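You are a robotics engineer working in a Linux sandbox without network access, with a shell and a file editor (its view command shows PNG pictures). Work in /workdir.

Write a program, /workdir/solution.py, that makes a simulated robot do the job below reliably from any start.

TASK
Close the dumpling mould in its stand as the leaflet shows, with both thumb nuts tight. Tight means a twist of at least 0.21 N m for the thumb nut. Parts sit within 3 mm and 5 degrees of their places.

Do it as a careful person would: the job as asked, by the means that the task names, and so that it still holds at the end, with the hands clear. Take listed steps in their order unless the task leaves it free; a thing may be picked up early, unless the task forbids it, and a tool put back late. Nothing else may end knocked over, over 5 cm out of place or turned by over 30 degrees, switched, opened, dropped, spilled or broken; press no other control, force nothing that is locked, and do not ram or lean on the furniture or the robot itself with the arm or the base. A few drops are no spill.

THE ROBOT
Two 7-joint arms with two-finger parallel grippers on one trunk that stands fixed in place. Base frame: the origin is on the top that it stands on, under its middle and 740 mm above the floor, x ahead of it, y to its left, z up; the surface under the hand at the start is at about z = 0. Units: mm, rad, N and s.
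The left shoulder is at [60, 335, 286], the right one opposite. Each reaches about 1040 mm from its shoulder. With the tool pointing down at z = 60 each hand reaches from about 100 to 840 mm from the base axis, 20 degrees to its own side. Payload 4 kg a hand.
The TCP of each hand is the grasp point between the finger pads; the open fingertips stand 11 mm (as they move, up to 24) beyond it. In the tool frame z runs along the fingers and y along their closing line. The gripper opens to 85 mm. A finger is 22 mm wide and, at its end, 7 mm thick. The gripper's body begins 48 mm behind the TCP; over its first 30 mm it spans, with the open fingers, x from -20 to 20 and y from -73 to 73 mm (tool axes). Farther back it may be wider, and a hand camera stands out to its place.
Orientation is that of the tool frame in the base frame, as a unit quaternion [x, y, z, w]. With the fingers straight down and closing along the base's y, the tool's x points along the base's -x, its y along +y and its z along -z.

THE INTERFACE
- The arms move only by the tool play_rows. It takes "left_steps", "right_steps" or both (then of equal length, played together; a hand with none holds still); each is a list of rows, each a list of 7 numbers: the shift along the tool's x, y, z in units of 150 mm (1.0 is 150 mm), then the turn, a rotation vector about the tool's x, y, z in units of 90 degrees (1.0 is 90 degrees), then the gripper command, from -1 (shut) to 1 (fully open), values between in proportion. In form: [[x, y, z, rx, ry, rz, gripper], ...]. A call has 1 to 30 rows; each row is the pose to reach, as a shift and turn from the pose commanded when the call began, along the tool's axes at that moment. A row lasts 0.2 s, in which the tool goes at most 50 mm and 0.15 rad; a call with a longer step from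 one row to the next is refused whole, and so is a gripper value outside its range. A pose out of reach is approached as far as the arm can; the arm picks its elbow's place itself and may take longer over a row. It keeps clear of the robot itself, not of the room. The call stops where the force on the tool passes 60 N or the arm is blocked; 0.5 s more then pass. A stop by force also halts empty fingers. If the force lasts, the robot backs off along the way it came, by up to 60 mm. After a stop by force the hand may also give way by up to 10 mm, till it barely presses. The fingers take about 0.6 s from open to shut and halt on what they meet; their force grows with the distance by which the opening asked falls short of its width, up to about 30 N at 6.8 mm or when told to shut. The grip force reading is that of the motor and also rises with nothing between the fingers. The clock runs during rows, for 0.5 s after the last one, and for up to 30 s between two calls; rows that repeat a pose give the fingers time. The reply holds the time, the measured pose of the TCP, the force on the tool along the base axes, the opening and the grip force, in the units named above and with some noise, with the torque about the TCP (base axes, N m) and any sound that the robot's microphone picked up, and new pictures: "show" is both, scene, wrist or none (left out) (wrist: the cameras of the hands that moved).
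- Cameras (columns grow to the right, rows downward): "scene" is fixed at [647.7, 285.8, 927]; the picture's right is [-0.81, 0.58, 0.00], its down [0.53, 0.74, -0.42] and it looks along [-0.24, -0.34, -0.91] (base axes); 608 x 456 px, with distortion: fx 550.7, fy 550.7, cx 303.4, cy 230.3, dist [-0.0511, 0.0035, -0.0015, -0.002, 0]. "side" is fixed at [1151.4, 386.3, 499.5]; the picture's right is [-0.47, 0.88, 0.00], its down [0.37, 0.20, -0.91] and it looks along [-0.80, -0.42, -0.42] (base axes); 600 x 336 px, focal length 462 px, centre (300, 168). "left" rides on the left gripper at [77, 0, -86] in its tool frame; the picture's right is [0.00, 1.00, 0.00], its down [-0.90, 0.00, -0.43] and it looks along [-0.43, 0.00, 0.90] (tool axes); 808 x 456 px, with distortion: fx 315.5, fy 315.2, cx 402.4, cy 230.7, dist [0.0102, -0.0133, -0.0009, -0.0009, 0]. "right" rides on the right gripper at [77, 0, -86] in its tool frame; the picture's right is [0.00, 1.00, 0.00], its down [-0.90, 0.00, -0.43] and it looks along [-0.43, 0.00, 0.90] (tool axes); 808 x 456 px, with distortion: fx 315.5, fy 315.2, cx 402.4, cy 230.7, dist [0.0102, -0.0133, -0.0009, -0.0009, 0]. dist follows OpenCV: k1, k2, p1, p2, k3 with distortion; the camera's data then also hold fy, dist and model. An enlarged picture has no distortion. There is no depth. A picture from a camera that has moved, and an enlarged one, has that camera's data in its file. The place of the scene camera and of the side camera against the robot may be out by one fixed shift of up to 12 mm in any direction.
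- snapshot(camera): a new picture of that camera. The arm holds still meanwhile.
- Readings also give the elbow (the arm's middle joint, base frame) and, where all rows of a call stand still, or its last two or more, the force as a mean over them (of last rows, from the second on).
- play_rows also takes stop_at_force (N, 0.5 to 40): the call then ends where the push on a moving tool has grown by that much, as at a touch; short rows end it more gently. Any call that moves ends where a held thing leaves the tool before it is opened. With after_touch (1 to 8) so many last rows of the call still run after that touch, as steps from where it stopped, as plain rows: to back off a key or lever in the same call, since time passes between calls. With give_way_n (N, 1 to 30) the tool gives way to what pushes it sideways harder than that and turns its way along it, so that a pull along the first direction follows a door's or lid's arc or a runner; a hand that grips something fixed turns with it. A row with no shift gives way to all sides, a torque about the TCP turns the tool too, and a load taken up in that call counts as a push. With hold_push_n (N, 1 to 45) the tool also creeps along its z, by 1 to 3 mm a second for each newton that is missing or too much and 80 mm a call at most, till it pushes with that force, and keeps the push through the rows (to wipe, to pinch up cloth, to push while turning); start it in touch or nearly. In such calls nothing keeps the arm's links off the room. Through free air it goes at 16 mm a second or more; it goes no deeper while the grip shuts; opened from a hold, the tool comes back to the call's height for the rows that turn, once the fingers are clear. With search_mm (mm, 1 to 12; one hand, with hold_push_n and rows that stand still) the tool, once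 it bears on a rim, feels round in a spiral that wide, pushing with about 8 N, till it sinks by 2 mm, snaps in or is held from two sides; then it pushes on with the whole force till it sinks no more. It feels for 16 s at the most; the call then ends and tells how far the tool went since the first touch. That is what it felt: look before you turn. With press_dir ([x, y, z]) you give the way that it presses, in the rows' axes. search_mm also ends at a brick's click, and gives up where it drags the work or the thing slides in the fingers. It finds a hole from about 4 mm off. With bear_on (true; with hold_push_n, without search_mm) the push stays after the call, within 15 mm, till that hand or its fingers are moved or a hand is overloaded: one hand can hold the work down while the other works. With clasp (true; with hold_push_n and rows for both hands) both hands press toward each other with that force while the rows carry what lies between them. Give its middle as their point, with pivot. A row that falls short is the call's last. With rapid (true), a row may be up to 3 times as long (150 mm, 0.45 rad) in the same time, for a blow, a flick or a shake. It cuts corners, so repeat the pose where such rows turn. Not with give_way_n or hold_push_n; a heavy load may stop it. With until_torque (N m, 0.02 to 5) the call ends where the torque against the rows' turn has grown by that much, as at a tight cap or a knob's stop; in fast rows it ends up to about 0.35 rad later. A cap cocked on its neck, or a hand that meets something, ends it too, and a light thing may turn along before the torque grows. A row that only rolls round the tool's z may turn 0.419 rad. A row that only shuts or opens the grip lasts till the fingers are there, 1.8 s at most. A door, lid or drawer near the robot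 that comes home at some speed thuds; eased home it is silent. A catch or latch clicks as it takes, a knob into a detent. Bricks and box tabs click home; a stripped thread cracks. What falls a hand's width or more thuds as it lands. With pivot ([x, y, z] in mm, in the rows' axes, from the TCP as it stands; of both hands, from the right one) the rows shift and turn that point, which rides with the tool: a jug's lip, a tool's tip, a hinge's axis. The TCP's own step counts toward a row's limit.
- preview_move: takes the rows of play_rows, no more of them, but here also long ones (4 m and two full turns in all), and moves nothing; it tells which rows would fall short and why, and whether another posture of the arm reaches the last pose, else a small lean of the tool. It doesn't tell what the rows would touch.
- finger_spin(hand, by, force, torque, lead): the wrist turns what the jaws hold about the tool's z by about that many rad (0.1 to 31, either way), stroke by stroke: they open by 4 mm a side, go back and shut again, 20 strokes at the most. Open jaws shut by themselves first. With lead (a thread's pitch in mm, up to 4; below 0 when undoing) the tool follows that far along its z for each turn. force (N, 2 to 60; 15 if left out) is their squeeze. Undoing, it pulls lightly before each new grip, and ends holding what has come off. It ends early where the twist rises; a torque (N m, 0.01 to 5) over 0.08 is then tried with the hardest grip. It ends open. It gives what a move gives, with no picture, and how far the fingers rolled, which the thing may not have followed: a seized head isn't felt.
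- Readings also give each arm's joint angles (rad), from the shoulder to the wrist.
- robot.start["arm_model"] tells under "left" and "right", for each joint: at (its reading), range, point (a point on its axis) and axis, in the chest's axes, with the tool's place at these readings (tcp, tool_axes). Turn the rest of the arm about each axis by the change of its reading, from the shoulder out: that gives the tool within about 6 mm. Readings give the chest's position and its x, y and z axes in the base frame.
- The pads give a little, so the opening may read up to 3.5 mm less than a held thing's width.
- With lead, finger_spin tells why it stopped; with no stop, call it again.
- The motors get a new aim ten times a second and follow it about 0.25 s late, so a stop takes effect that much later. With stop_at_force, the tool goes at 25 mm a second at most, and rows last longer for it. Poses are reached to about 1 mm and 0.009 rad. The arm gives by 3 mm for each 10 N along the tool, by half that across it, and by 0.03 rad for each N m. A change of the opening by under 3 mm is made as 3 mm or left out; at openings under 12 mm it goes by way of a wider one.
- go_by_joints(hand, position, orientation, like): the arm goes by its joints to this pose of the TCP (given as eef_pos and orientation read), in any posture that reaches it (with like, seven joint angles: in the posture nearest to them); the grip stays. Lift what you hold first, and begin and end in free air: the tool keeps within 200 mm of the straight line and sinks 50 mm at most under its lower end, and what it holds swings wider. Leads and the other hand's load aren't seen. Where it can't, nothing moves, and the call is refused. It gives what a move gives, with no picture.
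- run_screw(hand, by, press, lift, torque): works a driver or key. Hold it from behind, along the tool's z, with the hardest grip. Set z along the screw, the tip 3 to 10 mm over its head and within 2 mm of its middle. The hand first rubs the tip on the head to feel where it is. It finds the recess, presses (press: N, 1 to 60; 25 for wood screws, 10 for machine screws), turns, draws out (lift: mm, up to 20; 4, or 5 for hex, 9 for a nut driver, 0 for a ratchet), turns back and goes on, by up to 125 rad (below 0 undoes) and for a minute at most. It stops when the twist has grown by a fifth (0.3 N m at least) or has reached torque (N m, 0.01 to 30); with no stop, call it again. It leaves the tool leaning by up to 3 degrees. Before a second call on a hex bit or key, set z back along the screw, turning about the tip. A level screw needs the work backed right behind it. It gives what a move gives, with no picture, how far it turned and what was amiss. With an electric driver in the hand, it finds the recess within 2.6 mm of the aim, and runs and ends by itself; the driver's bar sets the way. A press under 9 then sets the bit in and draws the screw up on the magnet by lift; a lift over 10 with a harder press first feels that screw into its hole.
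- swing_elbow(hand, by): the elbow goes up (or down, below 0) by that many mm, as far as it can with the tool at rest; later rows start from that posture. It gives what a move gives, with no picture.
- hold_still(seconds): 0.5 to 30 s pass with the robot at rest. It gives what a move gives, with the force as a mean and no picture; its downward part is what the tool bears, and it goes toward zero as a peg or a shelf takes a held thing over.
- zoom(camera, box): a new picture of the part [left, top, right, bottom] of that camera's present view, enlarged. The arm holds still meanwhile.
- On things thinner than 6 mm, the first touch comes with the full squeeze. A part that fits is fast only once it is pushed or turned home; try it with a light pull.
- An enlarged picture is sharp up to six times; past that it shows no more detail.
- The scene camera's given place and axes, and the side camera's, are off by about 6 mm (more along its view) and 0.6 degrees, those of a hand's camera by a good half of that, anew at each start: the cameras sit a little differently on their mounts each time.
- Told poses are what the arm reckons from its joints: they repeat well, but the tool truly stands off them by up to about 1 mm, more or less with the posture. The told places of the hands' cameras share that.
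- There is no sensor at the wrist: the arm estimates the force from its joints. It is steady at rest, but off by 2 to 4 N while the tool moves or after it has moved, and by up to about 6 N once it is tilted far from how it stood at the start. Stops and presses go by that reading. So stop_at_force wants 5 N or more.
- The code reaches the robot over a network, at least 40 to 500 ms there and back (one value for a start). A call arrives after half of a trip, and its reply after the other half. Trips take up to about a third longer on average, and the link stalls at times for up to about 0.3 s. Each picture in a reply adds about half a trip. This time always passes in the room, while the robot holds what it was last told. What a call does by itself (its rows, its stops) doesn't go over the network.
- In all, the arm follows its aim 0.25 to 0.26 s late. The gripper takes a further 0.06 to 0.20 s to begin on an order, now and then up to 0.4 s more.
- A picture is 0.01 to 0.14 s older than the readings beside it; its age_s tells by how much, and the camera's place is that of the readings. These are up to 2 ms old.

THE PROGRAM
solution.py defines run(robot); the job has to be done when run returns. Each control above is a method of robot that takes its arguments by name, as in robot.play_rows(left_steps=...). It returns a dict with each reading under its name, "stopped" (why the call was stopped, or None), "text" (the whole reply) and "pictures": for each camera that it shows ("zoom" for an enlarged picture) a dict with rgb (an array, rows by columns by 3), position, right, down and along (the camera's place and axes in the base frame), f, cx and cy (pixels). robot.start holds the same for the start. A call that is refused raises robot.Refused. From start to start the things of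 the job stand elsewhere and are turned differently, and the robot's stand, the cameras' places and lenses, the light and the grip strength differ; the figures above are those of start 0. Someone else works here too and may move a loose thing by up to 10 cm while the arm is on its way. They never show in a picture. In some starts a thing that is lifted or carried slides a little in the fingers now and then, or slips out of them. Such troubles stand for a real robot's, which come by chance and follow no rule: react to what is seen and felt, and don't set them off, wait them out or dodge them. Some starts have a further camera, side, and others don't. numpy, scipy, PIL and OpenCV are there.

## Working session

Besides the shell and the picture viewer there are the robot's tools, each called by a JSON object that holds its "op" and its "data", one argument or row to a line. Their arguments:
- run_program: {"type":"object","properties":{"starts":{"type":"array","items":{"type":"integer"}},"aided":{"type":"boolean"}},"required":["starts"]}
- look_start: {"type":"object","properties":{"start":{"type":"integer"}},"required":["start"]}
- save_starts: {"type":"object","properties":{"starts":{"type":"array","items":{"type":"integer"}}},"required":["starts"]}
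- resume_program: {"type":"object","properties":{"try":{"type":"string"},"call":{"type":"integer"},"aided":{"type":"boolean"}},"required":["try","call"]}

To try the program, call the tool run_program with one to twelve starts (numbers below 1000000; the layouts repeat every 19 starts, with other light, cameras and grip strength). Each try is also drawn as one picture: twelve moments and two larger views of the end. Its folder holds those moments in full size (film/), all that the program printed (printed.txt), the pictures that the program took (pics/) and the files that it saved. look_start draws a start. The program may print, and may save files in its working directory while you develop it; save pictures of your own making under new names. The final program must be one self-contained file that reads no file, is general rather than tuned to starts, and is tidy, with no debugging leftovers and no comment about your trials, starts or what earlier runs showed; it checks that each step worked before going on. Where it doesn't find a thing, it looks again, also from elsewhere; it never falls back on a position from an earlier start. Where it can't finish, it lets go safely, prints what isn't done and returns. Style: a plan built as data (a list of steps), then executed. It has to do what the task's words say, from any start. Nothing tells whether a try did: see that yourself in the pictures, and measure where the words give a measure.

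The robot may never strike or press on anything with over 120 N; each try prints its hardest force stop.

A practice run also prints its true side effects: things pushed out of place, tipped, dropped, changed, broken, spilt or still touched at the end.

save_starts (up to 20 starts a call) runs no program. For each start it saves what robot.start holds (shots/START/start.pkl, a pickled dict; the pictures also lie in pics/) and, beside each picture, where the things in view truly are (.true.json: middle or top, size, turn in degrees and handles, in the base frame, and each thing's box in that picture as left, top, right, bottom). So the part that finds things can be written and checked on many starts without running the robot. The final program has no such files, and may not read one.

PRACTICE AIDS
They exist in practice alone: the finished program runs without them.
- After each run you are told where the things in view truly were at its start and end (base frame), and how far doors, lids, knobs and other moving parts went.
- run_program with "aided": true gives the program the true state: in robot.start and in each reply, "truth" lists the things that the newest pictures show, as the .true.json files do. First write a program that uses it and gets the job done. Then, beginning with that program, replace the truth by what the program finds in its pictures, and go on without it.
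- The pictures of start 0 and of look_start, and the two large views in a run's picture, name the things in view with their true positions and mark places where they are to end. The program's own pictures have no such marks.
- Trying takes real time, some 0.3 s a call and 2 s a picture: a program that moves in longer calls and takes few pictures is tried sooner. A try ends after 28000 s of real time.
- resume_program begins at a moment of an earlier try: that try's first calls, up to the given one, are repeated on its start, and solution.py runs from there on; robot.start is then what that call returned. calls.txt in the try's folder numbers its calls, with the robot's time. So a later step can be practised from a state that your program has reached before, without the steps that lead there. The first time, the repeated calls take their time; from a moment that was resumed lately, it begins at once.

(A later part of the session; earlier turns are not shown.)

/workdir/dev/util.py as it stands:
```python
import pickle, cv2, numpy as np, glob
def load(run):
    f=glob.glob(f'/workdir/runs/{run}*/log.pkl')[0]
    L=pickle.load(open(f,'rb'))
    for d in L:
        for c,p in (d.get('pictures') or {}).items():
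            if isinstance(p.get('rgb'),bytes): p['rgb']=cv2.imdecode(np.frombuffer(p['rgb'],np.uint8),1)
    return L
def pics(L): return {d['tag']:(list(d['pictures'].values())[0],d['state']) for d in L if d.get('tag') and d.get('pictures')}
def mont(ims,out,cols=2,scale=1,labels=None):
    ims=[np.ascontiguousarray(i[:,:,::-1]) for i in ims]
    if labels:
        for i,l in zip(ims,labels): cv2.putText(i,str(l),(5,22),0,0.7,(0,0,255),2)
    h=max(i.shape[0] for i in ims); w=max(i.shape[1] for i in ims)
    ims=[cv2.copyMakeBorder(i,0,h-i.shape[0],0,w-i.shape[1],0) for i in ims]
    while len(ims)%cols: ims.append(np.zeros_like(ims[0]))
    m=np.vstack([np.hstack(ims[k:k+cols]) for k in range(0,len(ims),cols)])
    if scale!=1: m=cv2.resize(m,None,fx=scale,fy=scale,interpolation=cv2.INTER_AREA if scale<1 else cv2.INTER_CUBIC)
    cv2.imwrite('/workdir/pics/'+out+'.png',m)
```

```bash
cd /workdir; sed -n 330,560p runs/034_start408/trace.txt | grep -v best_of | cut -c1-200; ls runs/034_start408 runs/034_start408/pics | head -150
```

```text
  [299 t482] approach(thumb nut by the pink half, [367.77 152.43  17.    -0.     0.  ]) -> (left, Grasp([  0.     9.79  -9.28  90.   144.  ] w30 m18 c21.7), False) 
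  [300 t482] check_unmoved(left, thumb nut, [367.77 152.43  17.    -0.     0.  ]) -> [367.36 153.42  17.01   0.     0.01] 
      [302] STOPPED stopped in row 7 (left hand): the force on the tool changed by as much as was asked; the commanded pose now lies on the row's line, as far along as th
  [302 t486] feel([367.36 163.21  26.29 -90.    36.01]) -> False err [ 0.14  7.79 13.51] F [2.5, 2.9, 6.5]
  [302 t486] pick(left, thumb nut, [367.77 152.43  17.    -0.     0.  ], Grasp([  0.     9.79  -9.28  90.   144.  ] w30 m18 c21.7)) !! the fingers met something beside the thumb nut
  [302 t486] place(thumb nut by the pink half) !! the fingers met something beside the thumb nut
Could not start the first thumb nut: the fingers met something beside the thumb nut.
  [304 t489] recover(None) -> None 
  [304 t489] has_got_in(thumb nut by the pink half) -> False 
  [309 t495] reach(left) -> True at [367.1  153.3  144.7  -89.92   0.11] q [ 1.04  0.38  0.68  2.07 -0.33  0.8  -1.73] droop 9 gap 57.3
  [310 t495] refresh(_, [367.36 153.42]) -> ((thumb nut, [367.33 153.37  17.    -0.     0.  ]), (thumb nut, [443.   -34.69   0.01  -0.     0.  ])) 
  [310 t495] inspect(left, thumb nut, [367.36 153.42  17.01   0.     0.01]) -> [367.33 153.37  17.    -0.     0.  ] 
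  [312 t506] reach(left) -> True at [ 383.5   181.4    57.   -120.18   36.02] q [ 0.17  0.76  0.27  1.98 -0.84  1.03 -0.3 ] droop 4 gap 48.1
  [312 t506] approach(thumb nut by the pink half, [367.33 153.37  17.    -0.     0.  ]) -> (left, Grasp([ -4.9    8.48  -9.28 120.   144.  ] w30 m18 c21.7), False) 
  [313 t506] check_unmoved(left, thumb nut, [367.33 153.37  17.    -0.     0.  ]) -> [367.37 152.41  17.    -0.     0.  ] 
  [315 t510] feel([ 372.27  160.89   26.28 -120.     36.  ]) -> True err [ 0.43 -0.29 -0.18] F [3.1, 0.3, 5.5]
  [316 t510] check_unmoved(left, thumb nut, [367.37 152.41  17.    -0.     0.  ]) -> [367.71 152.89  17.03  -0.     0.  ] 
      [318] STOPPED stopped in row 4 (left hand): the held thing left the tool; the commanded pose is now the measured one
  [318 t513] pick(left, thumb nut, [367.33 153.37  17.    -0.     0.  ], Grasp([ -4.9    8.48  -9.28 120.   144.  ] w30 m18 c21.7)) !! the thumb nut slipped out of the fingers
  [318 t513] place(thumb nut by the pink half) !! the thumb nut slipped out of the fingers
Could not start the first thumb nut: the thumb nut slipped out of the fingers.
  [320 t516] recover(None) -> None 
  [320 t516] has_got_in(thumb nut by the pink half) -> False 
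  [322 t518] reach(left) -> True at [ 377.7   170.4   144.7  -120.1     0.23] q [ 1.04  0.4   0.76  2.06 -0.38  0.82 -1.09] droop 12 gap 49.9
  [323 t518] refresh(_, [377.6 170.6]) -> ((thumb nut, [372.12 160.66  17.    -0.     0.  ])) 
  [323 t518] inspect(left, thumb nut, [377.6 170.6   0.    0.    0. ]) -> [372.12 160.66  17.    -0.     0.  ] 
  [325 t527] reach(left) -> True at [ 388.3   189.1    56.6  -119.97   35.69] q [ 0.28  0.79  0.47  1.97 -0.92  1.14 -0.21] droop 14 gap 49.9
  [325 t527] approach(thumb nut by the pink half, [372.12 160.66  17.    -0.     0.  ]) -> (left, Grasp([ -4.9    8.48  -9.28 120.   144.  ] w30 m18 c21.7), False) 
  [326 t527] check_unmoved(left, thumb nut, [372.12 160.66  17.    -0.     0.  ]) -> [371.82 160.06  17.01  -0.     0.  ] 
  [328 t531] feel([ 376.71  168.54   26.29 -120.     36.  ]) -> True err [-0.31 -0.24  0.21] F [2.1, 1.1, 5.8]
  [329 t531] check_unmoved(left, thumb nut, [371.82 160.06  17.01  -0.     0.  ]) -> [372.17 160.85  17.03  -0.     0.01] 
  [331 t535] pick(left, thumb nut, [372.12 160.66  17.    -0.     0.  ], Grasp([ -4.9    8.48  -9.28 120.   144.  ] w30 m18 c21.7)) -> None at [ 381.8   178.1    49.6  -120.08   36.12] q [ 0.29  0.8  
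  [333 t540] reach(left) -> True at [395.   163.    54.2  -75.13  54.06] q [ 1.3   1.35  1.07  1.39 -0.35  1.54 -2.09] droop 106 gap 29.7
  [334 t543] feel([394.77 162.89  21.21 -75.06  53.94]) -> False err [0.23 0.01 3.19] F [-1.9, -1.1, 5.1]
  [337 t548] put_down(left) -> None 
  [340 t552] reach(left) -> True at [392.   172.   145.5  -75.05   0.11] q [ 0.92  0.4   0.63  2.03 -0.32  0.81 -1.94] droop 8 gap 49.9
  [341 t552] refresh(_, [392.23 172.35]) -> ((thumb nut, [443.22 -35.36   0.02  -0.     0.  ])) 
  [341 t552] inspect(left, thumb nut, [392.23 172.35  14.6  165.18  89.93]) -> None 
    blot -> (0.75, [388.23 184.35  20.  ]) (0.0s)
  [344 t554] reach(left) -> True at [388.   183.9  145.1  -75.05   0.11] q [ 0.9   0.38  0.63  2.05 -0.31  0.8  -1.92] droop 8 gap 49.9
  [345 t554] refresh(_, [388.23 184.35]) -> ((thumb nut, [442.92 -33.94   0.    -0.     0.  ])) 
  [345 t554] inspect(left, thumb nut, [388.23 184.35   0.   -75.05   0.  ]) -> None 
  [347 t556] reach(left) -> True at [369.5  252.2  144.8  -75.05   0.11] q [ 0.78  0.3   0.66  2.17 -0.28  0.74 -1.76] droop 6 gap 69.9
  [350 t561] reach(left) -> True at [ 456.3   202.6   145.   -165.18    0.26] q [ 0.47  0.45  0.22  1.86 -0.12  0.85 -0.45] droop 1 gap 69.9
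  [353 t565] reach(left) -> True at [406.   116.6  145.   105.11   0.23] q [ 0.39  0.45 -0.22  1.88  0.13  0.84  0.63] droop 2 gap 69.9
  [356 t569] reach(left) -> True at [320.6  166.1  144.9   15.29   0.26] q [ 0.03  0.32 -0.65  2.17  0.29  0.73  2.  ] droop 7 gap 69.9
    blot -> (0.70, [388.23 180.35  10.  ]) (0.1s)
    locate -> (0.92, [ 391.14  172.62   14.6  -137.34   90.  ]) (0.6s)
      truth [([390.0, 180.0, 15.0], -165.0, 90), ([443.0, -38.0, 9.0], 107.0, 0)] mine [388.73 183.35  14.6 ] up [-0.22  0.98  0.  ]
  [357 t569] study(left, thumb nut, [388.23 184.35  20.  ], [392.23 172.35  14.6  165.18  89.93]) -> [ 391.14  172.62   14.6  -137.34   90.  ] 
    preview: left hand would fall short: row 18 (row 18: joint 6, 7 at its end (1 is at the shoulder); short by 1.0 mm and 3.403 rad; another posture of the arm reaches the last pose)
    preview: left hand would fall short: row 18, 19, 20, 21, 22 (row 18: joint 6, 7 at its end (1 is at the shoulder); short by 2.0 mm and 0.087 rad; another posture of the arm reaches the last pose)
    preview: left hand would fall short: row 17, 19 (row 17: joint 7 at its end (1 is at the shoulder); short by 2.0 mm and 0.454 rad; another posture of the arm reaches the last pose)
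  [360 t569] reach(left) -> False at [320.6  166.1  144.9   15.29   0.26] q [ 0.03  0.32 -0.65  2.17  0.29  0.73  2.  ] droop 7 gap 69.9
  [360 t569] reach(left) -> False at [320.6  166.1  144.9   15.29   0.26] q [ 0.03  0.32 -0.65  2.17  0.29  0.73  2.  ] droop 7 gap 69.9
  [360 t569] reach(left) -> False at [320.6  166.1  144.9   15.29   0.26] q [ 0.03  0.32 -0.65  2.17  0.29  0.73  2.  ] droop 7 gap 69.9
  [362 t581] reach(left) -> True at [384.8  200.6   68.9  102.66  18.03] q [-0.22  0.54 -0.45  2.29 -0.28  0.25  1.46] droop 9 gap 48.1
  [362 t581] approach(thumb nut by the pink half, [ 391.14  172.62   14.6  -137.34   90.  ]) -> (left, Grasp([   9.11   15.78   16.92 -120.     72.  ] w30 m18 c15.6), False) 
  [363 t581] check_unmoved(left, thumb nut, [ 391.14  172.62   14.6  -137.34   90.  ]) -> [ 391.14  172.62   14.6  -137.34   90.  ] 
  [365 t585] feel([387.43 189.13  32.82 102.66  18.  ]) -> True err [ 0.47 -0.13 -0.12] F [-0.6, -0.7, 4.7]
  [366 t585] check_unmoved(left, thumb nut, [ 391.14  172.62   14.6  -137.34   90.  ]) -> [ 391.14  172.62   14.6  -137.34   90.  ] 
  [368 t588] pick(left, thumb nut, [ 391.14  172.62   14.6  -137.34   90.  ], Grasp([   9.11   15.78   16.92 -120.     72.  ] w30 m18 c15.6)) -> None at [386.6  194.6   58.7  102.66  18.03] q [-0.2   
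  [370 t591] reach(left) -> True at [388.8  218.7   62.7  102.66  18.03] q [-0.29  0.56 -0.46  2.29 -0.24  0.25  1.49] droop 10 gap 29.9
      [371] STOPPED stopped in row 10 (left hand): the force on the tool changed by as much as was asked; the commanded pose now lies on the row's line, as far along as t
  [371 t594] feel([388.75 218.68  29.83 102.66  18.03]) -> False err [-0.75 -0.48  2.97] F [-2.1, 1.1, 4.6]
  [374 t598] put_down(left) -> None 
  [376 t600] reach(left) -> True at [392.2  201.9  144.6  102.82   0.32] q [ 0.23  0.35 -0.16  2.04  0.07  0.76  0.91] droop 1 gap 49.7
  [377 t600] refresh(_, [391.78 202.2 ]) -> () 
  [377 t600] inspect(left, thumb nut, [ 391.78  202.2    14.53 -137.35   90.  ]) -> None 
    blot -> (0.81, [387.78 210.2   20.  ]) (0.0s)
  [380 t602] reach(left) -> True at [387.9  210.3  144.8  102.66   0.26] q [ 0.22  0.33 -0.16  2.06  0.08  0.75  0.92] droop 1 gap 49.7
  [381 t602] refresh(_, [387.78 210.2 ]) -> () 
  [381 t602] inspect(left, thumb nut, [387.78 210.2    0.   102.75   0.  ]) -> None 
  [383 t605] reach(left) -> True at [403.1  141.5  144.9  102.66   0.16] q [ 0.36  0.41 -0.18  1.93  0.09  0.81  0.76] droop 1 gap 70.8
  [386 t609] reach(left) -> True at [ 456.    226.1   144.7  -167.14    0.23] q [ 0.44  0.44  0.26  1.88 -0.15  0.84 -0.33] droop 2 gap 70.8
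  [389 t614] reach(left) -> True at [372.7  278.4  145.5  -77.5    0.16] q [ 0.71  0.3   0.69  2.18 -0.28  0.75 -1.62] droop 6 gap 70.8
  [393 t623] reach(left) -> True at [319.2  194.7  144.3   12.63   0.26] q [ 0.14  0.25 -0.4   2.22  0.15  0.69  2.28] droop 2 gap 70.8
    blot -> (0.68, [387.78 210.2   10.  ]) (0.1s)
    locate -> (0.91, [390.69 200.87  14.6    9.98  90.  ]) (0.6s)
      truth [([390.0, 209.0, 15.0], -167.0, 90), ([443.0, -38.0, 9.0], 107.0, 0)] mine [388.78 211.7   14.6 ] up [-0.17  0.98  0.  ]
  [394 t623] study(left, thumb nut, [387.78 210.2   20.  ], [ 391.78  202.2    14.53 -137.35   90.  ]) -> [390.69 200.87  14.6    9.98  90.  ] 
  [397 t631] reach(left) -> True at [380.7  257.4   48.5  100.01  53.91] q [-1.01  1.05 -0.62  2.23 -0.74  0.49  2.69] droop 46 gap 47.6
  [397 t631] approach(thumb nut by the pink half, [390.69 200.87  14.6    9.98  90.  ]) -> (left, Grasp([ -0.   -11.26  26.5   90.    36.  ] w30 m18 c7.8), False) 
  [398 t631] check_unmoved(left, thumb nut, [390.69 200.87  14.6    9.98  90.  ]) -> [390.69 200.87  14.6    9.98  90.  ] 
  [400 t635] feel([386.09 226.97  25.86  99.98  54.  ]) -> True err [ 0.01 -0.07  0.44] F [1.8, 2.2, 6.4]
  [401 t635] check_unmoved(left, thumb nut, [390.69 200.87  14.6    9.98  90.  ]) -> [390.69 200.87  14.6    9.98  90.  ] 
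  [403 t638] pick(left, thumb nut, [390.69 200.87  14.6    9.98  90.  ], Grasp([ -0.   -11.26  26.5   90.    36.  ] w30 m18 c7.8)) -> None at [383.6  242.3   45.    99.83  54.02] q [-1.03  1.11 -0.72 
  [405 t644] reach(left) -> True at [393.   198.4   56.5  100.23  35.89] q [1.04 0.88 0.54 1.76 0.04 1.04 0.79] droop 21 gap 29.9
      [406] STOPPED stopped in row 10 (left hand): the force on the tool changed by as much as was asked; the commanded pose now lies on the row's line, as far along as t
  [406 t647] feel([392.47 198.47  23.57 100.04  35.95]) -> False err [-0.37  0.43  3.93] F [-1.8, -1.5, 0.5]
  [409 t651] put_down(left) -> None 
  [411 t653] reach(left) -> True at [389.8  210.   144.9  100.55   0.23] q [ 0.69  0.34  0.43  2.07 -0.2   0.76  1.25] droop 3 gap 49.9
  [412 t653] refresh(_, [390.29 209.95]) -> ((thumb nut, [389.55 209.49  -0.01   0.     0.  ])) 
  [412 t653] inspect(left, thumb nut, [390.29 209.95  -0.05  10.25   0.05]) -> [389.55 209.49  -0.01   0.     0.  ] 
  [414 t661] reach(left) -> True at [389.5  209.9   67.7  179.89   0.11] q [ 0.81  0.56  0.64  2.17 -0.6   0.59  0.27] droop 15 gap 49.9
  [414 t661] approach(thumb nut by the pink half, [389.55 209.49  -0.01   0.     0.  ]) -> (left, Grasp([  0.     0.    30.16 180.     0.  ] w30 m18 c0.0), True) 
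  [415 t661] boss_up(left, [389.55 209.49  -0.01   0.     0.  ]) -> None 
  [416 t661] check_unmoved(left, thumb nut, [389.55 209.49  -0.01   0.     0.  ]) -> [389.63 209.54  -0.03   0.01   0.  ] 
  [418 t666] feel([ 389.63  209.54   30.14 -179.99    0.  ]) -> True err [-0.23 -0.14  0.26] F [-0.6, 0.6, 3.9]
  [419 t666] check_unmoved(left, thumb nut, [389.63 209.54  -0.03   0.01   0.  ]) -> [389.51 209.57  -0.06   0.01   0.01] 
  [421 t669] pick(left, thumb nut, [389.55 209.49  -0.01   0.     0.  ], Grasp([  0.     0.    30.16 180.     0.  ] w30 m18 c0.0)) -> None at [390.   209.2   56.8  179.89   0.  ] q [ 0.78  0.58  0.6  
  [423 t673] reach(left) -> True at [ 320.2    67.4   130.3  -141.21    0.  ] q [ 1.49  0.54  0.99  2.05 -0.59  0.87 -0.84] droop 31 gap 29.9
  [424 t673] sight_load(left, _) -> Body([320.64  67.84  97.46  38.91   1.23]) hold [ 0.62 -0.07 32.84] [  -1.93    0.01 -179.87]
  [424 t673] sight_stand(_, (Body([320.64  67.84  97.46  38.91   1.23]))) -> Fit([270.02  80.41  -0.03 163.9    0.  ] q0.86 n134) 
  [425 t676] feel([ 320.1    65.99  119.84 -141.1     1.23]) -> True err [-0.3   0.21  0.26] F [1.0, 0.8, 2.1]
  [426 t676] sight_load(left, _) -> Body([319.63  65.93  87.39  39.02   0.3 ]) hold [ 0.53  0.12 32.7 ] [  -1.81    0.02 -179.87]
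  [426 t676] sight_stand(_, (Body([319.63  65.93  87.39  39.02   0.3 ]))) -> Fit([270.05  80.46  -0.02 163.91   0.  ] q0.84 n132) 
  [428 t679] feel([ 320.04   66.21  110.51 -141.09    1.15]) -> True err [0.26 0.09 1.49] F [-0.3, 2.1, 6.2]
  [429 t679] sight_load(left, _) -> Body([319.61  65.95  78.17  38.9    1.15]) hold [ 0.1  -0.15 33.84] [  -4.07    0.12 -179.84]
  [429 t679] insert(left, thumb nut by the pink half) -> None 
    roll 110 z 111.5 T -0.01 F [-1.5, 1.7, 6.7] q7 0.75
  [434 t686] sight_stand(_) -> Fit([270.06  80.73   0.01 163.91   0.  ] q0.71 n73) 
  [434 t686] confirm(_, thumb nut by the pink half) -> 5.68 
  [434 t686] place(thumb nut by the pink half) -> None 
  [434 t686] has_got_in(thumb nut by the blue half) -> False 
  [436 t689] reach(left) -> True at [442.7  -33.9  145.   109.12   0.11] q [ 1.    0.68  0.41  1.46 -0.29  1.06  0.71] droop 7 gap 49.9
  [437 t689] refresh(_, [442.92 -33.94]) -> ((thumb nut, [442.17 -38.23  -0.01   0.     0.  ])) 
  [437 t689] inspect(left, thumb nut, [442.92 -33.94   0.    -0.     0.  ]) -> [442.17 -38.23  -0.01   0.     0.  ] 
  [439 t698] reach(left) -> True at [442.6  -37.8   68.2  180.     0.32] q [ 1.14  0.85  0.66  1.54 -0.6   0.96 -0.29] droop 26 gap 49.9
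  [439 t698] approach(thumb nut by the blue half, [442.17 -38.23  -0.01   0.     0.  ]) -> (left, Grasp([  0.     0.    30.16 180.     0.  ] w30 m18 c0.0), True) 
  [440 t698] boss_up(left, [442.17 -38.23  -0.01   0.     0.  ]) -> None 
  [441 t698] check_unmoved(left, thumb nut, [442.17 -38.23  -0.01   0.     0.  ]) -> [442.21 -37.65  -0.04   0.01   0.  ] 
  [443 t702] feel([ 442.2   -37.65   30.12 -179.99    0.  ]) -> True err [-0.1   0.05  0.58] F [0.7, -0.2, 3.2]
  [444 t702] check_unmoved(left, thumb nut, [442.21 -37.65  -0.04   0.01   0.  ]) -> [442.31 -37.92  -0.07   0.01   0.01] 
      [446] STOPPED stopped in row 4 (left hand): the held thing left the tool; the commanded pose is now the measured one
  [446 t706] pick(left, thumb nut, [442.17 -38.23  -0.01   0.     0.  ], Grasp([  0.     0.    30.16 180.     0.  ] w30 m18 c0.0)) !! the thumb nut slipped out of the fingers
  [446 t706] place(thumb nut by the blue half) !! the thumb nut slipped out of the fingers
Could not start the second thumb nut: the thumb nut slipped out of the fingers.
  [448 t709] recover(None) -> None 
  [448 t709] has_got_in(thumb nut by the blue half) -> False 
  [450 t711] reach(left) -> True at [441.8  -37.9  145.   180.     0.26] q [ 1.17  0.74  0.71  1.46 -0.51  1.12 -0.36] droop 25 gap 49.9
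  [451 t711] refresh(_, [441.7 -38.1]) -> () 
  [451 t711] inspect(left, thumb nut, [441.7 -38.1   0.    0.    0. ]) -> None 
    blot -> (0.68, [445.7 -58.1  20. ]) (0.0s)
  [454 t713] reach(left) -> True at [445.5  -58.6  144.5  180.     0.26] q [ 1.16  0.78  0.7   1.39 -0.52  1.17 -0.4 ] droop 25 gap 49.9
  [455 t713] refresh(_, [445.7 -58.1]) -> () 
  [455 t713] inspect(left, thumb nut, [445.7 -58.1   0.  180.    0. ]) -> None 
  [457 t716] reach(left) -> True at [516.2  -57.6  145.   180.     0.34] q [ 1.02  0.89  0.7   1.15 -0.55  1.29 -0.36] droop 26 gap 69.9
  [460 t720] reach(left) -> True at [ 445.5  -128.4   145.     90.16    0.26] q [ 1.03  0.83  0.35  1.15 -0.27  1.2   0.87] droop 5 gap 69.9
  [463 t724] reach(left) -> True at [375.5  -57.6  145.4   -0.34   0.26] q [ 0.85  0.61 -0.05  1.57  0.04  0.97  2.23] droop 0 gap 69.9
  [467 t733] reach(left) -> True at [445.4   11.8  144.7  -89.84   0.  ] q [ 1.31  0.84  1.14  1.59 -0.8   1.24 -1.6 ] droop 72 gap 69.9
    blot -> (0.69, [445.7 -58.1  10. ]) (0.1s)
    locate -> (0.93, [443.31 -50.64  14.6   64.63  90.  ]) (0.6s)
      truth [([321.0, 66.0, 88.0], 158.0, 0), ([445.0, -59.0, 15.0], -174.0, 90)] mine [444.2 -61.6  14.6] up [ 0.08 -1.    0.  ]
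  [468 t733] study(left, thumb nut, [445.7 -58.1  20. ], [441.7 -38.1   0.    0.    0. ]) -> [443.31 -50.64  14.6   64.63  90.  ] 
  [471 t742] reach(left) -> True at [318.4  660.3  380.     1.15   0.  ] q [-0.13  0.39  1.21  1.36 -0.37  1.63 -1.87] droop 23 gap 69.9
  [475 t752] reach(right) -> True at [ 448.5  -107.2    48.7   -85.46   53.79] q [-0.34  0.99 -0.4   1.97 -1.03  0.7   2.7 ] droop 18 gap 48.3
  [475 t752] approach(thumb nut by the blue half, [443.31 -50.64  14.6   64.63  90.  ]) -> (right, Grasp([   9.75    5.63   26.5  -150.     36.  ] w30 m18 c7.8), False) 
  [476 t752] check_unmoved(right, thumb nut, [443.31 -50.64  14.6   64.63  90.  ]) -> [443.31 -50.64  14.6   64.63  90.  ] 
  [478 t756] feel([445.45 -77.05  25.86 -85.37  54.  ]) -> True err [-0.55  0.65 -0.56] F [1.6, 1.3, 1.9]
  [479 t756] check_unmoved(right, thumb nut, [443.31 -50.64  14.6   64.63  90.  ]) -> [443.31 -50.64  14.6   64.63  90.  ] 
  [481 t760] pick(right, thumb nut, [443.31 -50.64  14.6   64.63  90.  ], Grasp([   9.75    5.63   26.5  -150.     36.  ] w30 m18 c7.8)) -> None at [446.5  -91.9   44.6  -85.35  54.33] q [-0.33  1.01 
  [483 t765] reach(right) -> True at [449.4  -49.6   55.5  -85.23  35.87] q [ 1.24  1.1   0.74  1.29 -0.16  1.31  1.02] droop 42 gap 29.9
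  [484 t768] feel([449.09 -49.44  22.91 -85.32  35.74]) -> False err [0.21 0.04 3.09] F [0.2, -1.1, 5.7]
  [487 t773] put_down(right) -> None 
  [489 t774] reach(right) -> True at [450.   -60.4  145.   -85.38   0.32] q [ 1.    0.61  0.62  1.68 -0.41  0.99  1.41] droop 15 gap 49.7
  [490 t774] refresh(_, [450.16 -60.12]) -> ((thumb nut, [449.3  -59.71  -0.     0.     0.  ])) 
  [490 t774] inspect(right, thumb nut, [450.16 -60.12  -0.21  64.59   0.08]) -> [449.3  -59.71  -0.     0.     0.  ] 
  [492 t781] reach(right) -> True at [448.8  -59.5   68.2  -60.1    0.11] q [ 0.89  0.71  0.45  1.74 -0.41  0.78  1.85] droop 10 gap 49.7
  [492 t781] approach(thumb nut by the blue half, [449.3  -59.71  -0.     0.     0.  ]) -> (right, Grasp([  0.     0.    30.16 -60.     0.  ] w30 m18 c0.0), True) 
  [493 t781] boss_up(right, [449.3  -59.71  -0.     0.     0.  ]) -> None 
  [494 t781] check_unmoved(right, thumb nut, [449.3  -59.71  -0.     0.     0.  ]) -> [449.15 -59.81  -0.02   0.     0.  ] 
  [496 t786] feel([449.15 -59.81  30.14 -60.     0.  ]) -> True err [ 0.35  0.41 -0.14] F [1.6, 0.0, 1.8]
  [497 t786] check_unmoved(right, thumb nut, [449.15 -59.81  -0.02   0.     0.  ]) -> [449.27 -60.14  -0.04   0.01   0.  ] 
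  [499 t789] pick(right, thumb nut, [449.3  -59.71  -0.     0.     0.  ], Grasp([  0.     0.    30.16 -60.     0.  ] w30 m18 c0.0)) -> None at [449.4  -59.2   56.6  -60.1    0.11] q [ 0.87  0.73  0.42
  [502 t798] reach(right) -> True at [219.8   94.8  129.5   38.68   0.32] q [ 1.22  0.54  0.01  1.75 -0.01  0.84  2.62] droop 0 gap 29.9
  [503 t798] sight_load(right, _) -> Body([219.08  94.81  92.9   98.79   1.95]) hold [ 0.74  0.36 36.59] [ 1.97  0.95 60.1 ]
  [503 t798] sight_stand(_, (Body([219.08  94.81  92.9   98.79   1.95]))) -> Fit([269.88  81.27  -0.   163.76   0.01] q0.92 n92) 
  [504 t800] feel([219.42  95.88 123.6   38.76   2.09]) -> True err [-0.02 -0.68 -0.1 ] F [2.5, 0.4, 0.4]
  [505 t800] sight_load(right, _) -> Body([220.54  95.42  86.5   99.11   0.22]) hold [-0.    0.13 37.02] [ 1.64  0.7  60.1 ]
  [505 t800] sight_stand(_, (Body([220.54  95.42  86.5   99.11   0.22]))) -> Fit([270.18  81.42  -0.01 163.65   0.01] q0.94 n94) 
  [507 t803] feel([219.26  95.92 114.8   38.66   1.7 ]) -> True err [ 0.04 -0.42  1.6 ] F [2.7, 1.1, 3.6]
  [508 t803] sight_load(right, _) -> Body([220.25  95.89  78.55  98.64   1.31]) hold [-0.02  0.37 37.86] [ 2.93  1.37 60.09]
  [508 t803] insert(right, thumb nut by the blue half) -> None 
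      [509] STOPPED stopped in row 10 (right hand): the held thing left the tool; the commanded pose is now the measured one
  [509 t807] place(thumb nut by the blue half) !! the thumb nut slipped out of the fingers
Could not start the second thumb nut: the thumb nut slipped out of the fingers.
  [511 t809] recover(None) -> None 
  [513 t812] reach(right) -> True at [270.5   81.3  145.3  -15.98   0.26] q [ 1.29  0.54  0.29  1.71 -0.19  0.92  1.94] droop 3 gap 9.9
  [514 t812] has_got_in(thumb nut by the blue half) -> True 
  [514 t812] place(thumb nut by the blue half) -> None 
  [517 t819] reach(right) -> True at [ 320.5    66.6   144.2  -141.36    0.11] q [ 1.43  0.63  0.7   1.67 -0.46  1.01  0.1 ] droop 20 gap 38.9
  [518 t819] sight_stand(_) -> Fit([269.98  80.9    0.   163.64   0.  ] q0.82 n127) 
  [518 t819] confirm(_, thumb nut by the pink half) -> 6.87 
  [520 t823] feel([ 319.87   66.25  108.87 -141.36    0.  ]) -> True err [-0.47  0.15  0.53] F [0.0, -0.6, 1.4]
    roll 110 z 108.8 T 0.06 F [3.2, 2.5, 1.0] q7 -1.50
    roll 111 z 108.8 T 0.11 F [4.3, 3.1, -0.2] q7 -1.49
    roll 110 z 108.4 T 0.1 F [4.7, 3.0, 0.4] q7 -1.50
    roll 110 z 107.6 T 0.06 F [3.7, 1.7, -0.4] q7 -1.49
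    roll 110 z 107.1 T 0.06 F [2.2, 1.7, -1.4] q7 -1.49
    roll 110 z 107.3 T 0.01 F [2.2, 1.5, 1.8] q7 -1.49
    roll 110 z 106.2 T 0.03 F [3.6, -1.5, -1.2] q7 -1.49
runs/034_start408:
calls.txt
film
film.png
log.pkl
pics
printed.txt
solution.py
start.pkl
trace.txt

runs/034_start408/pics:
000_left.json
000_left.png
000_right.json
000_right.png
000_scene.json
000_scene.png
000_side.json
000_side.png
001_scene.json
001_scene.png
002_left.json
002_left.png
003_right.json
003_right.png
009_scene.json
009_scene.png
014_left.json
014_left.png
018_left.json
018_left.png
021_left.json
021_left.png
025_left.json
025_left.png
029_left.json
029_left.png
032_left.json
032_left.png
039_left.json
039_left.png
041_left.json
041_left.png
048_left.json
048_left.png
053_left.json
053_left.png
057_left.json
057_left.png
062_left.json
062_left.png
069_left.json
069_left.png
073_left.json
073_left.png
083_left.json
083_left.png
084_left.json
084_left.png
088_left.json
088_left.png
091_left.json
091_left.png
095_left.json
095_left.png
098_left.json
098_left.png
103_left.json
103_left.png
109_left.json
109_left.png
112_left.json
112_left.png
127_left.json
127_left.png
128_left.json
128_left.png
131_left.json
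131_left.png
134_left.json
134_left.png
138_left.json
138_left.png
141_left.json
141_left.png
144_left.json
144_left.png
152_right.json
152_right.png
155_right.json
155_right.png
158_right.json
158_right.png
162_right.json
162_right.png
165_right.json
165_right.png
177_right.json
177_right.png
180_right.json
180_right.png
184_right.json
184_right.png
202_right.json
202_right.png
203_right.json
203_right.png
204_scene.json
204_scene.png
209_left.json
209_left.png
210_left.json
210_left.png
213_left.json
213_left.png
216_left.json
216_left.png
222_left.json
222_left.png
225_left.json
225_left.png
231_left.json
231_left.png
235_left.json
235_left.png
239_left.json
239_left.png
252_left.json
252_left.png
256_left.json
256_left.png
259_left.json
259_left.png
265_left.json
265_left.png
267_left.json
267_left.png
274_left.json
274_left.png
279_left.json
279_left.png
282_left.json
282_left.png
285_left.json
285_left.png
288_left.json
288_left.png
295_left.json
295_left.png
```

```bash
cd /workdir; cat dev/t_pic.py; python3 dev/t_pic.py 034_start408 157,170,177,181,198,229,242,257,271 "" 3; sed -n 185,215p runs/034_start408/calls.txt | cut -c1-260
```

```text
import sys; from util import *
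run=sys.argv[1]; L=load(run); P=pics(L); ns=list(map(int,sys.argv[2].split(',')))
box=list(map(int,sys.argv[3].split(','))) if len(sys.argv)>3 else None
ims=[P[n][0]['rgb'] for n in ns]
if box: ims=[cv2.resize(i[box[1]:box[3],box[0]:box[2]],None,fx=box[4],fy=box[4],interpolation=cv2.INTER_CUBIC) for i in ims]
mont(ims,'a',cols=int(sys.argv[4]) if len(sys.argv)>4 else 2,labels=ns)
185 297.7 s snapshot
186 298.1 s preview_move
187 301.7 s play_rows
188 302.8 s play_rows
189 303.9 s play_rows
190 304.2 s snapshot
191 304.6 s preview_move
192 307.9 s play_rows
193 308.2 s snapshot
194 310.1 s swing_elbow
195 310.5 s preview_move
196 315.4 s play_rows
197 319.0 s play_rows
198 319.2 s snapshot
199 326.2 s preview_move
200 331.1 s play_rows
201 335.6 s play_rows
202 335.9 s snapshot
203 337.3 s play_rows
204 339.8 s play_rows
205 340.1 s snapshot
206 341.9 s play_rows
207 343.4 s play_rows
208 344.0 s preview_move
209 347.4 s play_rows
210 350.1 s play_rows
211 351.4 s play_rows
212 353.0 s play_rows
213 354.3 s play_rows
214 355.9 s swing_elbow
215 356.2 s preview_moveTraceback (most recent call last):
  File "/workdir/dev/t_pic.py", line 3, in <module>
    box=list(map(int,sys.argv[3].split(','))) if len(sys.argv)>3 else None
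        ~~~~^^^^^^^^^^^^^^^^^^^^^^^^^^^^^^^^^
ValueError: invalid literal for int() with base 10: ''
```

```bash
cd /workdir/dev; python3 - <<'E'
from util import *
L=load('034_start408'); P=pics(L)
print(sorted(P)[25:70])
ns=[177+1,182,198,229,242,257]
ns=[n for n in ns if n in P]
mont([P[n][0]['rgb'] for n in ns],'a',cols=2,labels=ns)
E
sed -n 155,172p ../runs/034_start408/calls.txt; grep -n "fell short\|fall short" ../runs/034_start408/trace.txt | head
```

```text
[89, 92, 104, 105, 108, 111, 114, 117, 120, 126, 129, 132, 135, 138, 149, 152, 155, 171, 172, 173, 178, 179, 182, 185, 190, 193, 198, 202, 205, 217, 221, 224, 229, 231, 238, 242, 245, 248, 251, 257, 259, 263, 267, 271, 274]
155 246.9 s snapshot
156 248.8 s play_rows
157 250.3 s play_rows
158 254.4 s preview_move
159 259.3 s play_rows
160 264.3 s play_rows
161 267.8 s play_rows
162 269.3 s play_rows
163 270.9 s play_rows
164 272.2 s play_rows
165 273.4 s play_rows
166 274.3 s play_rows
167 276.6 s play_rows
168 281.4 s go_by_joints
169 281.7 s preview_move
170 284.0 s play_rows
171 284.2 s snapshot
172 284.8 s snapshot
176:  [161 t268] reach(right) !! the right arm was stopped: it fell short of its goal
177:  [161 t268] insert(right, blue half) !! the right arm was stopped: it fell short of its goal
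178:  [161 t268] place(blue half) !! the right arm was stopped: it fell short of its goal
179:Could not slide the blue half down beside it: the right arm was stopped: it fell short of its goal.
392:    preview: left hand would fall short: row 18 (row 18: joint 6, 7 at its end (1 is at the shoulder); short by 1.0 mm and 3.403 rad; another posture of the arm reaches the last pose)
393:    preview: left hand would fall short: row 18, 19, 20, 21, 22 (row 18: joint 6, 7 at its end (1 is at the shoulder); short by 2.0 mm and 0.087 rad; another posture of the arm reaches the last pose)
394:    preview: left hand would fall short: row 17, 19 (row 17: joint 7 at its end (1 is at the shoulder); short by 2.0 mm and 0.454 rad; another posture of the arm reaches the last pose)
```

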